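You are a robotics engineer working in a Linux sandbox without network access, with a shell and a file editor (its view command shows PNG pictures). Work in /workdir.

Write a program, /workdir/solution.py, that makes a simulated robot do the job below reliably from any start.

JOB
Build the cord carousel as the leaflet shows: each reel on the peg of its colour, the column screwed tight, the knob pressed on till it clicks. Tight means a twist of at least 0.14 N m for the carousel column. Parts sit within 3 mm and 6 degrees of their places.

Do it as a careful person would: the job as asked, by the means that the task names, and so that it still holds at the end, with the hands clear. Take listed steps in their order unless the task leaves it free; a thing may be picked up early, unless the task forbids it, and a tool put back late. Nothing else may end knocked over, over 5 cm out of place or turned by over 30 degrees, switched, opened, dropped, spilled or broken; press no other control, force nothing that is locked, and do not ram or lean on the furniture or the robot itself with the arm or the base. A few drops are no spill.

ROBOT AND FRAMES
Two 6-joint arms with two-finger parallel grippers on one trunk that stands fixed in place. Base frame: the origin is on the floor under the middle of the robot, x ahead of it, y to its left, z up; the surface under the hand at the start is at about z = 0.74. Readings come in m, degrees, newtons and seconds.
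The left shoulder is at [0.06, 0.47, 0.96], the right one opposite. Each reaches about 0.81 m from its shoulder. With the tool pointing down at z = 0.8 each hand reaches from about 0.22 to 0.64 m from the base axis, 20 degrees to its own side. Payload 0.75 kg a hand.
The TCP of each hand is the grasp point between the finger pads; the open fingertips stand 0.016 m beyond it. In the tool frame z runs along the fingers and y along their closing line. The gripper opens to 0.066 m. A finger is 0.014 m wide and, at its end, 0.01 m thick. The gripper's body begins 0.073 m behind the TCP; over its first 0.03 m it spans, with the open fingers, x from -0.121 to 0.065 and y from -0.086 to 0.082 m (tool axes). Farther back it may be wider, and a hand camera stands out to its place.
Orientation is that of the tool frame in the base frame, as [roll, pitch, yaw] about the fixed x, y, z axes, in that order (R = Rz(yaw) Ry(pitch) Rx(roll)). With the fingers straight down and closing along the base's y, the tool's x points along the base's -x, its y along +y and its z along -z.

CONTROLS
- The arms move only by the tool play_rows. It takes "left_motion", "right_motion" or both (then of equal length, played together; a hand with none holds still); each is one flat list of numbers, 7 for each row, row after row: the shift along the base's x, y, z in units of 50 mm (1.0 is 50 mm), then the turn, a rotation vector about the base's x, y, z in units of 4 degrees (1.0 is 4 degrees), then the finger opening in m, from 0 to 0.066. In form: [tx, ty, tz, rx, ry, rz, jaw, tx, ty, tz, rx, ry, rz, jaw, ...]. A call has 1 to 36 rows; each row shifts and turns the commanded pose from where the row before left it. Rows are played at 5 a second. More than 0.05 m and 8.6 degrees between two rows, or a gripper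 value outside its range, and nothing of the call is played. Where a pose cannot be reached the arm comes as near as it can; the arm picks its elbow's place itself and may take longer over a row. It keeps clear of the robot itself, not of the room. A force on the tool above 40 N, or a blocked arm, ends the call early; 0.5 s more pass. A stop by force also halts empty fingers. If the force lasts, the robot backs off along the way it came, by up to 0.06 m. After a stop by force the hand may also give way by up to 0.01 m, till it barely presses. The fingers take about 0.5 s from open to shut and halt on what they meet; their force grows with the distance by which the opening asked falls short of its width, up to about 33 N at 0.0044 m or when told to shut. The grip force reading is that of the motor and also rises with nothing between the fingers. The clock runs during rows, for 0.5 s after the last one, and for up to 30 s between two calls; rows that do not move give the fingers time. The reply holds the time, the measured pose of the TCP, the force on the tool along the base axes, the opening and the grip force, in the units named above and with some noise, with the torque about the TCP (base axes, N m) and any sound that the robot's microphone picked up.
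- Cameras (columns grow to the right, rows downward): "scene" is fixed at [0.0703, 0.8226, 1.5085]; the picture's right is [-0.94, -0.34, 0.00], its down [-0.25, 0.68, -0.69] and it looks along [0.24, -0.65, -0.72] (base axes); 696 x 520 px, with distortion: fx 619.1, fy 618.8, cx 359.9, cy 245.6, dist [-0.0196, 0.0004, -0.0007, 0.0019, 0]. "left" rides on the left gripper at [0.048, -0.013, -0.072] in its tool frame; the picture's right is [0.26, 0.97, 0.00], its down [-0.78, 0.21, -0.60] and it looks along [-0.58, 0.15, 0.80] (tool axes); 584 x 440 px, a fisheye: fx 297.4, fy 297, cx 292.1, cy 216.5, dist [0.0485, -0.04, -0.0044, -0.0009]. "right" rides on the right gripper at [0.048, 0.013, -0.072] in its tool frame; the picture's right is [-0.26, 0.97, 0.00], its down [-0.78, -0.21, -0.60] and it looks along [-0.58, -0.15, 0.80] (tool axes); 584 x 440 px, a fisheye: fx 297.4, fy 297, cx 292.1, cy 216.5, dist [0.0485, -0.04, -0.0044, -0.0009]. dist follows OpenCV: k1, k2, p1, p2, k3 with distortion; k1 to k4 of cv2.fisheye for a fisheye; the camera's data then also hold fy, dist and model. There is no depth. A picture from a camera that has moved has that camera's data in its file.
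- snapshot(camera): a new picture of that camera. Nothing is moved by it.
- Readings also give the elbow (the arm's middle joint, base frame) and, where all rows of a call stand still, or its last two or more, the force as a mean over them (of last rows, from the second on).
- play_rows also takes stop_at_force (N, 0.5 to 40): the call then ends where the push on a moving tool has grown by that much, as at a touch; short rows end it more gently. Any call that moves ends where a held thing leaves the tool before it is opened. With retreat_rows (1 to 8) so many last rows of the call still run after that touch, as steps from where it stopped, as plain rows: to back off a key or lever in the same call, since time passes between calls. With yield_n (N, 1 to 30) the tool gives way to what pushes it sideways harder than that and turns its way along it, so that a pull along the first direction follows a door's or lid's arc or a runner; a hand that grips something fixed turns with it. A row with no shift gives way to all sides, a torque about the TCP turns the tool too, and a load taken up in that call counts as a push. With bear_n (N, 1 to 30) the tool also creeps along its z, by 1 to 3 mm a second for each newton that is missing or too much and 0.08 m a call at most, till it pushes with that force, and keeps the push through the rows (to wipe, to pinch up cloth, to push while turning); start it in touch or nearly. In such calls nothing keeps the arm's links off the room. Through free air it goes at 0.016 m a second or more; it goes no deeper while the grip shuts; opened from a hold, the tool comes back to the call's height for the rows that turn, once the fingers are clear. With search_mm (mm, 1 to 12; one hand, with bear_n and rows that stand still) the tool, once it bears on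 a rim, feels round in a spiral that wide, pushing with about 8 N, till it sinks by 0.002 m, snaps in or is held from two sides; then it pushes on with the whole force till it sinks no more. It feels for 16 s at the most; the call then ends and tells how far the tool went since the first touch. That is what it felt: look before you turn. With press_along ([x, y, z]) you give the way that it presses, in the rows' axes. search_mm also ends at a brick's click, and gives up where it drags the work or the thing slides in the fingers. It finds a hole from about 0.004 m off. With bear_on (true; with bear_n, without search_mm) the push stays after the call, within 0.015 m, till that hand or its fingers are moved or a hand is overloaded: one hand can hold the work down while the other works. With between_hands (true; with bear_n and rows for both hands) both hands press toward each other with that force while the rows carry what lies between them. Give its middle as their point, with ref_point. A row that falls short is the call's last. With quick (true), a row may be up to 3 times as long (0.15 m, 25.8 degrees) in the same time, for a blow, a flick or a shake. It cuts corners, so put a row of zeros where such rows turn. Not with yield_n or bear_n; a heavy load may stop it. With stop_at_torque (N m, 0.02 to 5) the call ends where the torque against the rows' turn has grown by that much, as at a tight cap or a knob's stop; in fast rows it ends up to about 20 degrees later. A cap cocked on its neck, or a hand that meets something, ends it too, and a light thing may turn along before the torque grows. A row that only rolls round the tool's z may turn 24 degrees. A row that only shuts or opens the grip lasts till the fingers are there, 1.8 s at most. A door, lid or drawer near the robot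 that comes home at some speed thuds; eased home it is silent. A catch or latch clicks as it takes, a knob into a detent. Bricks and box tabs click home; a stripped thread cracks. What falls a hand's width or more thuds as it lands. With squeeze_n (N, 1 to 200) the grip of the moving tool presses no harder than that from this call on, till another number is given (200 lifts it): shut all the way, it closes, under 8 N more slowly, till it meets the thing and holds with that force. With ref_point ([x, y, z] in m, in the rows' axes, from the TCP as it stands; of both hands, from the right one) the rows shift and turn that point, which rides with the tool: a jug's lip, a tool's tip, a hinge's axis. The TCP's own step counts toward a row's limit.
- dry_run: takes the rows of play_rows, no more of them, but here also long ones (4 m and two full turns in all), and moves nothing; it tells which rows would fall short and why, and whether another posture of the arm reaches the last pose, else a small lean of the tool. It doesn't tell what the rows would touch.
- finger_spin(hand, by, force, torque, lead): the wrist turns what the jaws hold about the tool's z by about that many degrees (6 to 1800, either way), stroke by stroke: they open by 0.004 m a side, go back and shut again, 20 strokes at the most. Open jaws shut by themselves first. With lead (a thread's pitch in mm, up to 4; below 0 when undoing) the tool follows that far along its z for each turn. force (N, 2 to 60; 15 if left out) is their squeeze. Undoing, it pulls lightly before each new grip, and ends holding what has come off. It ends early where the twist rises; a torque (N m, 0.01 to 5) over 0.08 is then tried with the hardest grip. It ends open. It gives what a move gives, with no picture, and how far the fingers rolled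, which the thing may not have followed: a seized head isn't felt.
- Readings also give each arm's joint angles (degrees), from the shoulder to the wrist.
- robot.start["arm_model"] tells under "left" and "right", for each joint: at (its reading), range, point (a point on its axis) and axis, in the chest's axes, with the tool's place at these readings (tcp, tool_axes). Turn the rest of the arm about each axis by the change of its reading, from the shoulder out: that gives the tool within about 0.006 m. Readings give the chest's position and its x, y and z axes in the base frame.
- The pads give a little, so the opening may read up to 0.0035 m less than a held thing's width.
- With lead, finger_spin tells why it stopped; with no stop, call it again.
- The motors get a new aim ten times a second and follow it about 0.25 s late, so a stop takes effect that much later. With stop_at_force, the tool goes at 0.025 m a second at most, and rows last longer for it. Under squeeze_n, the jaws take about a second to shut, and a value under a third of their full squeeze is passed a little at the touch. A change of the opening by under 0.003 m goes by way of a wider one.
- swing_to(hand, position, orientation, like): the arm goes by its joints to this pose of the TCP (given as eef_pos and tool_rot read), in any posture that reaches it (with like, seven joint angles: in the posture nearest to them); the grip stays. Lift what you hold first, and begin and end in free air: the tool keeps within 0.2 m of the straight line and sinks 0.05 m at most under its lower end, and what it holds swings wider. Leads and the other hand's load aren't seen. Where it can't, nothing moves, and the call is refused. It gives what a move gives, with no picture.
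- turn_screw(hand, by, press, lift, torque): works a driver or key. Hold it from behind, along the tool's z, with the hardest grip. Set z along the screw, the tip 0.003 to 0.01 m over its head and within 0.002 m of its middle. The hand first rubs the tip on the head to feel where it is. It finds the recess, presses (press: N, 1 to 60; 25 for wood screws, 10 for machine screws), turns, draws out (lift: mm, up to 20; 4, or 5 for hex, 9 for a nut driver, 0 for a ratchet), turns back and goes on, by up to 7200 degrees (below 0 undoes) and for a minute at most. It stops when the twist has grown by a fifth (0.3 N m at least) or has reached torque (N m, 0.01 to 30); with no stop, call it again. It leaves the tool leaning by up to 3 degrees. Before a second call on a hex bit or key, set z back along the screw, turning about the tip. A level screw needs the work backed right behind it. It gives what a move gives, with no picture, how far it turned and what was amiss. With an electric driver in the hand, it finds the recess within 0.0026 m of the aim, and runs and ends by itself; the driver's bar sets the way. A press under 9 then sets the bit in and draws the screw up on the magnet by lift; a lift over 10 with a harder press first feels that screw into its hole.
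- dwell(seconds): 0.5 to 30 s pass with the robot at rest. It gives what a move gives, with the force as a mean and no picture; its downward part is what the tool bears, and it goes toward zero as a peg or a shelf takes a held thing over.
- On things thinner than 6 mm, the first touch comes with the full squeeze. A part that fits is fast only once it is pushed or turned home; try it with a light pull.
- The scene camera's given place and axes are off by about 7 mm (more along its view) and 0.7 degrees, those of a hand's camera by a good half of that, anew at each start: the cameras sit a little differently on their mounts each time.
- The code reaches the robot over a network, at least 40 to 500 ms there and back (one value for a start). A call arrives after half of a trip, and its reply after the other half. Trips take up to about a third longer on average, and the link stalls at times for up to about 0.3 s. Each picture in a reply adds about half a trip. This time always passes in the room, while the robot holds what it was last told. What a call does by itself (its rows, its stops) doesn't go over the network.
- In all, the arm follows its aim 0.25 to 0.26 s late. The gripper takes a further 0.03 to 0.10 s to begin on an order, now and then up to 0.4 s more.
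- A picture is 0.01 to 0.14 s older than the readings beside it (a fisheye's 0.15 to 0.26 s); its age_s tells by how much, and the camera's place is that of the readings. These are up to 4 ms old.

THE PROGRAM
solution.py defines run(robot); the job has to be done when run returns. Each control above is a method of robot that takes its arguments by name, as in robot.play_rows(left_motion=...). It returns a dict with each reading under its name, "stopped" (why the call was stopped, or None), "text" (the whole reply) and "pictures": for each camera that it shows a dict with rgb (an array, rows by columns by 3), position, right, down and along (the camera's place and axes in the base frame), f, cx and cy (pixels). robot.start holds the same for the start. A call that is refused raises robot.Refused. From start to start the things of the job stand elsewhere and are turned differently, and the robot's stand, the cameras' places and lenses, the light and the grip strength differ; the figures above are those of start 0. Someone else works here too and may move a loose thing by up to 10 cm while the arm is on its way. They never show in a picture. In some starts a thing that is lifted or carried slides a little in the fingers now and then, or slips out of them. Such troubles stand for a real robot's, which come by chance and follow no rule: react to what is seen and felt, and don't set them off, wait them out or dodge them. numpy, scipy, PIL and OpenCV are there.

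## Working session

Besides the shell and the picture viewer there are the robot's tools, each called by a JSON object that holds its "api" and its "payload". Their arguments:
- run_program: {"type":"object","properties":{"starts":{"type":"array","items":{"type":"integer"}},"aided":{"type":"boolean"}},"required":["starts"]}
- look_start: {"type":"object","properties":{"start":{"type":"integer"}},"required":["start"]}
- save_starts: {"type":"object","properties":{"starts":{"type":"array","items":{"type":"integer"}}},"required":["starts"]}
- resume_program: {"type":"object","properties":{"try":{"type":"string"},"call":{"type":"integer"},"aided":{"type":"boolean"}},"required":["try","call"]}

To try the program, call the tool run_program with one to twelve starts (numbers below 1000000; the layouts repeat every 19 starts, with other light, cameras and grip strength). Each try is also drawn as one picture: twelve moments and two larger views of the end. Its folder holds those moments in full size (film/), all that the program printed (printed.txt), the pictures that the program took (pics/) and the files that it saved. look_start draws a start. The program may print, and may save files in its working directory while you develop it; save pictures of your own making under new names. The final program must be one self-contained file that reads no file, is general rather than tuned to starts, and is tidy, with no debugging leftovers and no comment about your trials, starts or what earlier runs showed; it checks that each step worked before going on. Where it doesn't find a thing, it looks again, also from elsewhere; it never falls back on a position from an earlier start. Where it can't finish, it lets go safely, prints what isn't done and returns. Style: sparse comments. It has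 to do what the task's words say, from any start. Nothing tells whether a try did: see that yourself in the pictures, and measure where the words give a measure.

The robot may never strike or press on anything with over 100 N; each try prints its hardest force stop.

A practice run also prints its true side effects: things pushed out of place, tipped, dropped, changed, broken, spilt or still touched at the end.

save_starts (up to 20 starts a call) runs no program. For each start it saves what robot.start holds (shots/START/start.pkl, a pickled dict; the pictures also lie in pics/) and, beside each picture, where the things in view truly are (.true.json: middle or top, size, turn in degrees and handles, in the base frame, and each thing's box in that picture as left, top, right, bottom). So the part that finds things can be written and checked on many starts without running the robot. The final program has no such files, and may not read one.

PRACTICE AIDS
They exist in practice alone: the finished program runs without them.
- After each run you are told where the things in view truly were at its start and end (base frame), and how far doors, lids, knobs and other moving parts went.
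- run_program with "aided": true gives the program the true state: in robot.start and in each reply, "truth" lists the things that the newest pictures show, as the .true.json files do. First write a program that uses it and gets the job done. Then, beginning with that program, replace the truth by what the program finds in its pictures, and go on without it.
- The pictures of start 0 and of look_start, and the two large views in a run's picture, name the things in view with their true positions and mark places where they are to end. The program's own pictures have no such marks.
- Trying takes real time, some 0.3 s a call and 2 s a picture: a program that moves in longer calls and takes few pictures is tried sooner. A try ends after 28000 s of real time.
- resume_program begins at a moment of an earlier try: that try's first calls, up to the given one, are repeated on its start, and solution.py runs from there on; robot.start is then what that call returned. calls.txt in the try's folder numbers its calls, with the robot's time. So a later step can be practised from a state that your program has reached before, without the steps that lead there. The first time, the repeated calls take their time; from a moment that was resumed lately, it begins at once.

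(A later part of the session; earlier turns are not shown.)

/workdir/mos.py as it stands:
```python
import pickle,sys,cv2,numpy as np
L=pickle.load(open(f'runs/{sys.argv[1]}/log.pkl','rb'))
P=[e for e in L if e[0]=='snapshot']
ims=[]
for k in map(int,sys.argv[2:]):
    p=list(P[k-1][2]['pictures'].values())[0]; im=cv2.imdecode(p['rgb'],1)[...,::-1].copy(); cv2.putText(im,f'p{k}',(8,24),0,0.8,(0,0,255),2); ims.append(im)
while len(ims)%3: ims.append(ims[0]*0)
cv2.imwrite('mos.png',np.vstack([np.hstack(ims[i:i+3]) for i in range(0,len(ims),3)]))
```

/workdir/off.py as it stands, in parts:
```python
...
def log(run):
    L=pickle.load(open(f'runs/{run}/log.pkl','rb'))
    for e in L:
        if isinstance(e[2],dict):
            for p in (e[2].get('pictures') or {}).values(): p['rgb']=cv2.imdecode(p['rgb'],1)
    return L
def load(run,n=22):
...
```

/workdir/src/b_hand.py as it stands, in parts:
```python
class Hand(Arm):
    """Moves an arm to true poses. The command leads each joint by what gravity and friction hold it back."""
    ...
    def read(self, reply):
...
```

```bash
cd /workdir; cat lg.py; cat > t29.py <<'E'
from off import *
L=[e for e in pickle.load(open(f'runs/{sys.argv[1]}/log.pkl','rb')) if e[0] not in('fit','state')]
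class R: start=L[0][2]
side=sys.argv[2]; h=Hand(R,side)
for i in range(int(sys.argv[3]),int(sys.argv[4])+1):
    n,k,r=L[i]
    if n=='snapshot': print(i,'snap'); continue
    h.read(r); print(i,n,len(k.get(side+'_motion',[]))//7,(h.p*1000).round(),h.q.round(),r[side+'_joint angles'],[l for l in r['text'].split('\n') if 'reach' in l or 'stopped in' in l])
E
python t29.py 034_start6 left 58 72 | cut -c1-520; python t29.py 034_start6 left 117 131 | cut -c1-520; python mos.py 034_start6 42 43 44 45
```

```text
import pickle,sys,numpy as np
np.set_printoptions(precision=2,suppress=True,linewidth=200)
L=[e for e in pickle.load(open(f'runs/{sys.argv[1]}/log.pkl','rb')) if e[0] not in('fit','state')]
side=sys.argv[2]
for n in range(int(sys.argv[3]),int(sys.argv[4])+1):
    name,k,r=L[n]; m=k.get(side+'_motion')
    print(n,name,{a:b for a,b in k.items() if 'motion' not in a},'' if m is None else (len(m)//7,np.reshape(m,(-1,7))[:,:6].sum(0)*([50]*3+[4]*3),m[-1]))
    if side+'_eef_pos' in r: print('    ',r['t'],*[r[side+'_'+a] for a in('eef_pos','joint angles','wrist_force','ft_torque','opening','grasp_force')])
58 snap
59 play_rows 36 [415. 288. 875.] [  33.    4.  138. -116.   12.  114.] [32.7, 3.8, 0.0, 138.4, -115.4, 12.5, 113.7] []
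60 play_rows 10 [440. 284. 766.] [  29.   29.  135. -168.   31.  161.] [29.1, 29.3, 0.0, 135.1, -167.7, 30.9, 161.2] []
61 snap
62 play_rows 2 [443. 282. 759.] [  29.   31.  134. -169.   32.  162.] [29.0, 30.9, 0.0, 134.1, -168.4, 31.4, 161.9] []
63 play_rows 2 [448. 279. 757.] [  29.   32.  133. -169.   33.  162.] [29.0, 32.2, 0.0, 133.3, -168.7, 33.3, 162.2] []
64 play_rows 4 [447. 280. 755.] [  29.   33.  133. -169.   34.  162.] [29.1, 32.7, 0.0, 133.3, -168.6, 33.7, 162.2] []
65 play_rows 7 [425. 289. 802.] [  30.   20.  140. -165.   28.  159.] [29.6, 20.6, 0.0, 139.8, -165.5, 27.8, 159.2] []
66 snap
67 play_rows 22 [440. 284. 804.] [  28.   19.  129. -124.    5.  117.] [27.8, 19.0, 0.0, 129.4, -124.8, 4.5, 117.3] ["left hand out of reach, approached as far as the arm can: row 6 (row 6: the arm can't take that pose from this posture; short by 0.009 m and 4.0 degrees)"]
68 swing_to 0 [440. 283. 804.] [  28.   19.  129. -124.    5.  117.] [28.1, 19.0, 0.0, 129.3, -122.4, 4.6, 115.5] []
69 play_rows 7 [430. 282. 809.] [  32.   18.  135. -142.   19.  133.] [32.4, 18.5, 0.0, 135.5, -142.4, 19.1, 133.4] []
70 snap
71 play_rows 6 [449. 277. 759.] [  31.   30.  130. -152.   24.  143.] [31.3, 30.3, 0.0, 130.2, -152.4, 24.1, 143.4] []
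72 snap
117 snap
118 play_rows 30 [490. 249. 800.] [  25.   27.  122.  156.   14. -154.] [24.8, 27.2, 0.0, 121.8, 155.9, 14.4, -153.6] []
119 snap
120 play_rows 5 [502. 242. 758.] [  25.   36.  118.  161.   21. -159.] [24.6, 36.2, 0.0, 118.1, 161.0, 21.0, -159.1] []
121 snap
122 play_rows 2 [503. 241. 758.] [  25.   36.  118.  162.   19. -159.] [24.9, 36.1, 0.0, 117.5, 161.4, 19.3, -159.3] []
123 play_rows 2 [503. 241. 758.] [  25.   36.  118.  161.   20. -159.] [24.8, 36.1, 0.0, 117.6, 161.1, 19.5, -158.9] []
124 play_rows 4 [506. 248. 756.] [  24.   36.  118.  160.   20. -158.] [23.8, 36.3, 0.0, 117.5, 159.8, 19.9, -157.9] []
125 play_rows 6 [507. 256. 785.] [  24.   31.  118.  166.   12. -159.] [24.4, 30.6, 0.0, 118.1, 165.3, 11.9, -158.5] []
126 snap
127 play_rows 36 [501. 254. 777.] [27. 38. 89. -5. 47. 32.] [27.4, 38.3, 0.0, 89.3, 175.4, -46.6, -148.5] ['left hand out of reach, approached as far as the arm can: row 9 (row 9: joint 4 at its end (1 is at the shoulder); short by 0.001 m and 5.0 degrees)']
128 swing_to 0 [501. 264. 776.] [27. 38. 89. -5. 48. 32.] [26.5, 38.4, 0.0, 89.2, 174.8, -47.8, -147.8] []
129 play_rows 17 [488. 274. 770.] [ 26.  33. 104.  -5.  28.   8.] [25.5, 32.7, 0.0, 103.9, 175.2, -28.2, -172.4] ['left hand out of reach, approached as far as the arm can: row 7 (row 7: joint 4, 6 at its end (1 is at the shoulder); short by 0.001 m and 4.0 degrees)']
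130 swing_to 0 [487. 283. 767.] [ 25.  33. 104.  -6.  29.   8.] [24.8, 32.8, 0.0, 104.0, 174.3, -29.2, -171.4] []
131 play_rows 9 [487. 284. 767.] [ 25.  32. 105.  -5.  27.   9.] [24.5, 32.4, 0.0, 105.2, 175.1, -27.3, -171.5] ['left hand out of reach, approached as far as the arm can: row 2 (row 2: joint 4 at its end (1 is at the shoulder); short by 0.009 m and 5.0 degrees)']
```

View /workdir/mos.png

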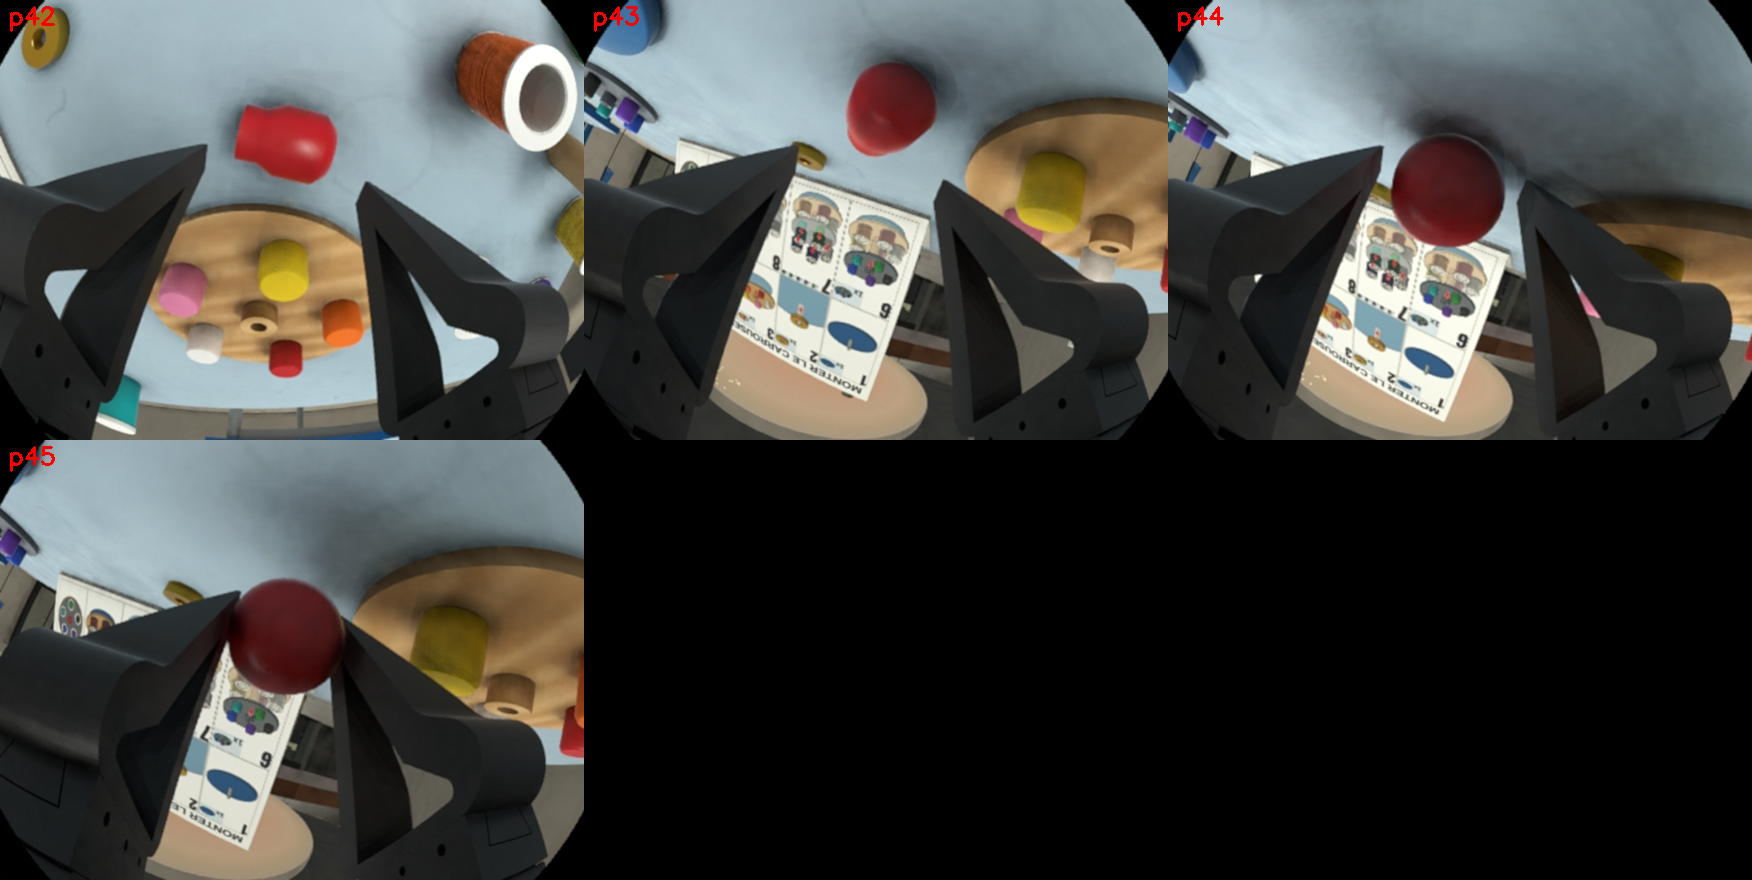

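```bash
cd /workdir; ls; wc -l src/*.py; grep -c . m1.txt m2.txt; grep -E "TROUBLE|SETBACK" m1.txt m2.txt | head -40; ps aux | grep python | head
```

```text
bad0.pkl
bad1.pkl
bad_0_7.pkl
build.py
cases0.pkl
cases1.pkl
dev.py
e1.py
e2.py
e3.py
e4.py
e5.py
ed.py
final_030.py
ins.py
j0.txt
j1.txt
lay.py
lg.py
m1.txt
m1a.txt
m2.txt
m2a.txt
mont.py
mos.png
mos.py
o0.txt
o1.txt
o2.txt
off.py
old
overs.py
pics
rep.sh
rt.pkl
runs
shots
slides.py
solution.py
src
src_v1
src_v2
src_v3
src_v4
st.py
start0
t10.py
t11.py
t12.py
t13.py
t14.py
t15.py
t16.py
t17.py
t18.py
t19.py
t2.py
t20.py
t21.py
t22.py
t23.py
t24.py
t25.py
t26.py
t27.py
t28.py
t29.py
t4.py
t5.py
t6.py
t7.py
t8.py
t9.py
v
vw.py
x1.py
x10.py
x11.py
x12.py
x13.py
x2.py
x3.py
x4.py
x5.py
x6.py
x7.py
x8.py
x9.py
  147 src/a_arm.py
  149 src/b_hand.py
  597 src/c_see.py
   16 src/d_views.py
  172 src/e_plan.py
  720 src/f_job.py
   14 src/g_run.py
 1815 total
m1.txt:86
m2.txt:61
m1.txt:95 s0 knob [571.  81.] rel [185. -37.] 155 small5 2 TROUBLE there is no way to move the knob
m1.txt:123 s2 pink reel [ 203. -134.] rel [ -96. -103.] 54 large3 15 TROUBLE there is no way to move the pink reel
m1.txt:179 s2 knob [236.  81.] rel [-63. 112.] 55 small5 2 TROUBLE there is no way to move the knob
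m1.txt:254 s4 black reel [204. -16.] rel [-158.  -50.] 121 small4 3 TROUBLE there is no way to move the black reel
m1.txt:433 s8 knob [514.  57.] rel [154.   5.] -69 small5 2 TROUBLE there is no way to move the knob
m2.txt:214 s5 column [558.  44.] rel [148. -56.] -94 large5 228 [sma 7 r16] [sma 6 r16] [sma 6 r8] [sma 5 r8] [sma 6 r8] [sma 5 r8] [sma 6 r8] [sma 5 r8] [sma 6 r8] [sma 5 r8] [sma 6 r8] [sma 5 r8] [sma 6 r8] [sma 5 r8] [sma 6 r8] [sma 5 r8] [sma 6 r8] [sma 5 r8] [sma 6 r8] [sma 5 r8] [sma 6 r8] [sma 5 r8] [sma 6 r8] [sma 5 r8] [sma 6 r8] TROUBLE too many setbacks
m2.txt:258 s5 knob [667. 122.] rel [257.  22.] 77 small5 1 TROUBLE there is no way to move the knob
m2.txt:337 s7 knob [696. 169.] rel [287.  11.] 2 small5 1 TROUBLE there is no way to move the knob
m2.txt:341 s7 knob [631.  73.] rel [222. -85.] 62 small5 2 TROUBLE there is no way to move the knob
agent     3149  0.0  0.1   5260  4220 ?        S    00:49   0:00 sh -c python t21.py 0 > o0.txt 2>&1; python t25.py 0 1 4 > m1.txt 2>&1
agent     3151  0.0  0.1   5260  4152 ?        S    00:49   0:00 sh -c python t21.py 1 > o1.txt 2>&1; python t25.py 1 1 4 > m2.txt 2>&1
agent     3518  0.0  0.0   4320  2676 ?        S    01:30   0:00 grep python
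```

```bash
cd /workdir; cat src/a_arm.py src/b_hand.py
```

```text
"""Builds the cord carousel with two soft arms and their hand cameras. Units: metres and degrees."""
from contextlib import suppress
from copy import copy
from itertools import combinations, product

import cv2
import numpy as np
from scipy.optimize import least_squares, linear_sum_assignment
from scipy.spatial.transform import Rotation

TABLE = 0.74
OPEN = 0.066
UP = np.array([0.0, 0.0, 1.0])
DOWN = np.diag([-1.0, 1.0, -1.0])
norm = np.linalg.norm


class Trouble(Exception):
    """A step did not work out."""


class Setback(Exception):
    """A move did not work out and is to be planned anew."""


def rx(a):
    c, s = np.cos(np.radians(a)), np.sin(np.radians(a))
    return np.array([[1, 0, 0], [0, c, -s], [0, s, c]])


def ry(a):
    c, s = np.cos(np.radians(a)), np.sin(np.radians(a))
    return np.array([[c, 0, s], [0, 1, 0], [-s, 0, c]])


def rz(a):
    c, s = np.cos(np.radians(a)), np.sin(np.radians(a))
    return np.array([[c, -s, 0], [s, c, 0], [0, 0, 1]])


def turn(vector):
    return cv2.Rodrigues(np.radians(np.asarray(vector, float)))[0]


def turn_of(R):
    return Rotation.from_matrix(R).as_rotvec(degrees=True)


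def swing(a, b):
    """The shortest turn that takes one direction to another."""
    axis = np.cross(a, b)
    return turn(axis / (norm(axis) + 1e-12) * np.degrees(np.arctan2(norm(axis), a @ b)))


def wrap(a, period=360):
    return (a + period / 2) % period - period / 2


def bearing(v):
    return np.degrees(np.arctan2(v[1], v[0]))


def tool(heading, tilt):
    """Fingers down and closing level, leaning outward by tilt toward heading."""
    return rz(heading) @ ry(-tilt) @ DOWN


# ---------------------------------------------------------------- arms

UPPER, OFFSET, FORE, HAND = 0.3, 0.0596, 0.3, 0.2
LIMITS = np.array([[-175, 175], [-104, 70], [2, 178], [-175, 175], [-105, 126], [-175, 175]])
FLANGE = ry(90)


class Arm:
    """Kinematics. The errors are joint zeros (6), base pose (6) and camera mount (6), in degrees and mm."""

    def __init__(self, side):
        self.side = side
        self.sign = 1 if side == "right" else -1
        self.shoulder = np.array([0.06, -0.47 * self.sign, 0.96])
        self.errors, self.caution = np.zeros(18), 0.0
        self.mount = np.array([0.0483, 0.0129 * self.sign, -0.0721]), rz(90 + 14.85 * self.sign) @ rx(-36.67)

    def elbow(self, q):
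        return self.shoulder + rz(self.sign * q[0]) @ ry(q[1]) @ [OFFSET, 0, UPPER]

    def forward(self, q):
        R = rz(self.sign * q[0]) @ ry(q[1] + q[2] - 90)
        p = self.elbow(q) + FORE * R[:, 0]
        R = R @ rx(self.sign * q[3]) @ ry(q[4]) @ rx(self.sign * q[5])
        return p + HAND * R[:, 0], R @ FLANGE

    def inverse(self, p, R):
        w = p - HAND * R[:, 2] - self.shoulder
        upper, d = np.hypot(UPPER, OFFSET), norm(w)
        crook = np.degrees(np.arctan2(OFFSET, UPPER))
        at_shoulder = np.degrees(np.arccos(np.clip((upper**2 + d**2 - FORE**2) / (2 * upper * d), -1, 1)))
        at_elbow = np.degrees(np.arccos(np.clip((upper**2 + FORE**2 - d**2) / (2 * upper * FORE), -1, 1)))
        q1 = np.degrees(np.arctan2(np.hypot(w[0], w[1]), w[2])) - at_shoulder - crook
        q2 = 180 - at_elbow + crook
        M = (rz(bearing(w)) @ ry(q1 + q2 - 90)).T @ R @ FLANGE.T
        q3, q4, q5 = np.degrees([np.arctan2(M[1, 0], -M[2, 0]), np.arccos(np.clip(M[0, 0], -1, 1)),
                                 np.arctan2(M[0, 1], M[0, 2])])
        return np.array([self.sign * bearing(w), q1, q2, self.sign * q3, q4, self.sign * q5])

    def pose(self, q, errors=None):
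        """Where the tool truly is at these joint readings."""
        e = self.errors if errors is None else errors
        p, R = self.forward(q + e[:6])
        B = turn(e[9:12])
        return B @ (p - self.shoulder) + self.shoulder + e[6:9] / 1000, B @ R

    def joints(self, p, R):
        """The joint readings at which the tool truly is at this pose."""
        e = self.errors
        B = turn(e[9:12])
        return self.inverse(B.T @ (p - self.shoulder - e[6:9] / 1000) + self.shoulder, B.T @ R) - e[:6]

    def lens(self, errors=None):
        e = self.errors if errors is None else errors
        return self.mount[0] + e[12:15] / 1000, turn(e[15:18]) @ self.mount[1]

    def camera(self, q, errors=None):
        p, R = self.pose(q, errors)
        place, axes = self.lens(errors)
        return p + R @ place, R @ axes

    def slack(self, p, R):
        """Roughly the degrees left to the nearest joint limit, straight elbow or straight wrist."""
        q = self.joints(p, R)
        low, high = np.sort([q, q + self.errors[:6]], axis=0)
        return min((np.minimum(q - LIMITS[:, 0], LIMITS[:, 1] - q)[[0, 2, 3, 4, 5]]).min() - 5,
                   0.75 * (LIMITS[1, 1] - 0.5 - high[1]), low[2] - 27, 0.7 * (low[4] - 9))

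    def berth(self, p, R, balls):
        """How far balls that ride with the tool stay from the robot's own front, as the robot reckons it."""
        p, R = self.forward(self.joints(p, R))
        x, _, z = (p + balls[:, :3] @ R.T).T - balls[:, 3]
        return (x - np.interp(z, [0.825, 0.835, 0.9, 0.95], [0.2, 0.168, 0.168, 0.1])).min() - self.caution

    def heading(self, p):
        return bearing(np.asarray(p)[:2] - self.shoulder[:2])

    def beyond(self, p, R):
        """The tool's heading against the arm's own."""
        return wrap(bearing(R[:, 1]) - 90 - self.heading(p))


class Hand(Arm):
    """Moves an arm to true poses. The command leads each joint by what gravity and friction hold it back."""

    def __init__(self, robot, side):
        super().__init__(side)
        self.robot = robot
        self.jaw = OPEN
        self.aim = None
        self.held = self.hold = self.width = None
        self.learned, self.heard, self.knocks = np.zeros((2, 6)), "", 0
        self.read(robot.start)

    def read(self, reply):
        self.reply = reply
        self.heard += str(reply.get("heard", ""))
        R = Rotation.from_euler("xyz", reply[self.side + "_tool_rot"], degrees=True).as_matrix()
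        self.q = self.inverse(np.array(reply[self.side + "_eef_pos"]), R)
        self.p, self.R = self.pose(self.q)
        self.opening = reply[self.side + "_opening"]
        if self.held:
            self.held.p, self.held.R = self.p + self.R @ self.hold[0], self.R @ self.hold[1]

    def take(self, part):
        """From now on the part rides with the tool."""
        self.held, self.hold = part, (self.R.T @ (part.p - self.p), self.R.T @ part.R)

    def grip(self, jaw, **options):
        self.jaw = min(jaw, OPEN)
        for _ in range(2):
            if not self.rows([[0, 0, 0, 0, 0, 0, self.jaw]] * 4, **options):
                break

    def twist(self):
        """The torque that resists a clockwise turn of the tool."""
        return -float(self.reply[self.side + "_ft_torque"] @ self.R[:, 2])

    def push(self):
        return self.reply[self.side + "_wrist_force"][2]

    def carrying(self, at, R, axis=UP):
        """The pose near R in which the held part is at a place, upright or along another axis."""
        R = swing(R @ self.hold[1][:, 2], axis) @ R
        return at - R @ self.hold[0], R

    def lags(self, q):
        """Reading minus command of each joint while it turns backward and forward."""
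        forearm = FORE * np.sin(np.radians(q[1] + q[2]))
        reach = forearm + OFFSET * np.cos(np.radians(q[1])) + UPPER * np.sin(np.radians(q[1]))
        sag = np.array([0, 2.9 * reach - 0.3, 1.4 * forearm, 0, 0.05, 0])
        friction = np.array([0.1, 0.1 + 1.5 * reach, 0.42, 0.2, 0.22, 0.2])
        return np.array([sag + friction, sag - friction]) + self.learned

    def resync(self):
        """Gives the arm a known command again, where it stands."""
        p, R = self.forward(self.q - self.lags(self.q).mean(0))
        angles = Rotation.from_matrix(R).as_euler("xyz", degrees=True).tolist()
        for rise in (0, 0.005, 0.012, 0.025):
            try:
                self.read(self.robot.swing_to(hand=self.side, position=(p + rise * UP).tolist(), orientation=angles))
            except self.robot.Refused:
                continue
            self.aim = p + rise * UP, R
            return
        self.aim = p, R

    def rows(self, rows, **options):
        """Plays rows. Tells why they were cut short, if they were."""
        before = self.p
        self.read(self.robot.play_rows(**{self.side + "_motion": np.ravel(rows).tolist()}, **options))
        why = self.reply["stopped"] or ("out of reach" in self.reply["text"] and "out of reach")
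        self.caution += 0.006 * ("robot's body" in self.reply["text"])
        self.knocks += "passed its limit" in str(why)
        if self.held and (self.opening < self.width / 2 or "left the tool" in str(why)):
            part, self.held = self.held, None
            part.p, part.R, part.lost = np.r_[(0.8 * part.p + 0.2 * before)[:2], TABLE], np.eye(3), True
            self.resync()
            raise Setback(f"the {part} slipped out of the fingers")
        if why:
            self.resync()
        return why

    def play(self, aims, **options):
        rows, (p0, R0) = [], self.aim
        for p, R in aims:
            n = int(max(norm(p - p0) / 0.049, norm(turn_of(R @ R0.T)) / 8.5)) + 1
            rows += [[*(p - p0) / 0.05 / n, *turn_of(R @ R0.T) / 4 / n, self.jaw]] * n
            p0, R0 = p, R
        for k in range(0, len(rows), 36):
            why = self.rows(rows[k:k + 36], **options)
            if why:
                raise Setback(f"the {self.side} arm was held up: {why}")
        self.aim = p0, R0

    def feel(self):
        """Presses the held part down and feels round for its hole."""
        if not self.rows([[0, 0, 0, 0, 0, 0, self.jaw]] * 3, bear_n=8, search_mm=5, press_along=[0, 0, -1]):
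            self.resync()

    def follow(self, poses, rest=0, free=True, **options):
        """Plays true poses, one a row, but with more rows where the elbow is nearly straight."""
        q0, aims = self.q, []
        lag = self.q - self.inverse(*self.aim)
        travel = np.zeros(6)
        for pose in poses:
            q = self.joints(*pose)
            step = q - q0
            back, forth = self.lags(q)
            share = np.clip(abs(step) / 0.04 - 0.25, 0, 1)
            lag = lag + share * (np.where(step > 0, forth, back) - lag)
            travel = np.where(step * travel > 0, travel, 0) + step
            rows = int(7 * abs(step[2]) / max(min(q[2], q0[2]) - 20, 10)) + 1
            aims += [self.forward(q - lag - step * k / rows) for k in range(rows)[::-1]]
            q0 = q
        self.play(aims + aims[-1:] * rest, **options)
        if free:
            for j in np.flatnonzero(abs(travel) > 0.05):
                way, miss = int(travel[j] > 0), np.clip(self.q[j] - q0[j], -0.6, 0.6)
                self.learned[way, j] += 0.5 * miss
                self.learned[1 - way, j] += 0.2 * miss

    def path(self, start, end, step, arc=False):
        """Poses from start to end, along a line or round the shoulder, easing in and out."""
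        (p0, R0), (p1, R1) = start, end
        sweep = wrap(self.heading(p1) - self.heading(p0)) if arc else 0
        roll = self.beyond(*end) - self.beyond(*start) if arc else 0
        near = rz(-sweep) @ (p1 - self.shoulder) + self.shoulder
        spin = turn_of(R0.T @ rz(-sweep - roll) @ R1)
        length = np.hypot(norm(near - p0), np.radians(sweep) * norm((p0 + near)[:2] / 2 - self.shoulder[:2]))
        n = int(1.3 * max(length / step, np.hypot(norm(spin), max(abs(roll), abs(sweep + roll))) / 7)) + 1
        poses = []
        for t in np.arange(1, n + 1) / n:
            t = 0.4 * t + 0.6 * t * t * (3 - 2 * t)
            p = rz(t * sweep) @ (p0 + t * (near - p0) - self.shoulder) + self.shoulder
            poses.append((p, rz(t * (sweep + roll)) @ R0 @ turn(t * spin)))
        return poses

    def move(self, p, R=None, step=0.04, arc=False, **options):
        end = np.asarray(p, float), self.R if R is None else R
        self.follow(self.path((self.p, self.R), end, step, arc), **options)

    def settle(self, p, R, point, tolerance, tries=4):
        """Corrects until a point that rides with the tool is within tolerance of its aim, seen from above."""
        for k in range(tries + 1):
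            miss = self.p + self.R @ point - p - R @ point
            if k == tries or (norm(miss[:2]) < tolerance and abs(miss[2]) < 0.001 + tolerance):
                return norm(miss[:2])
            self.follow([(p, R)], rest=1)
```

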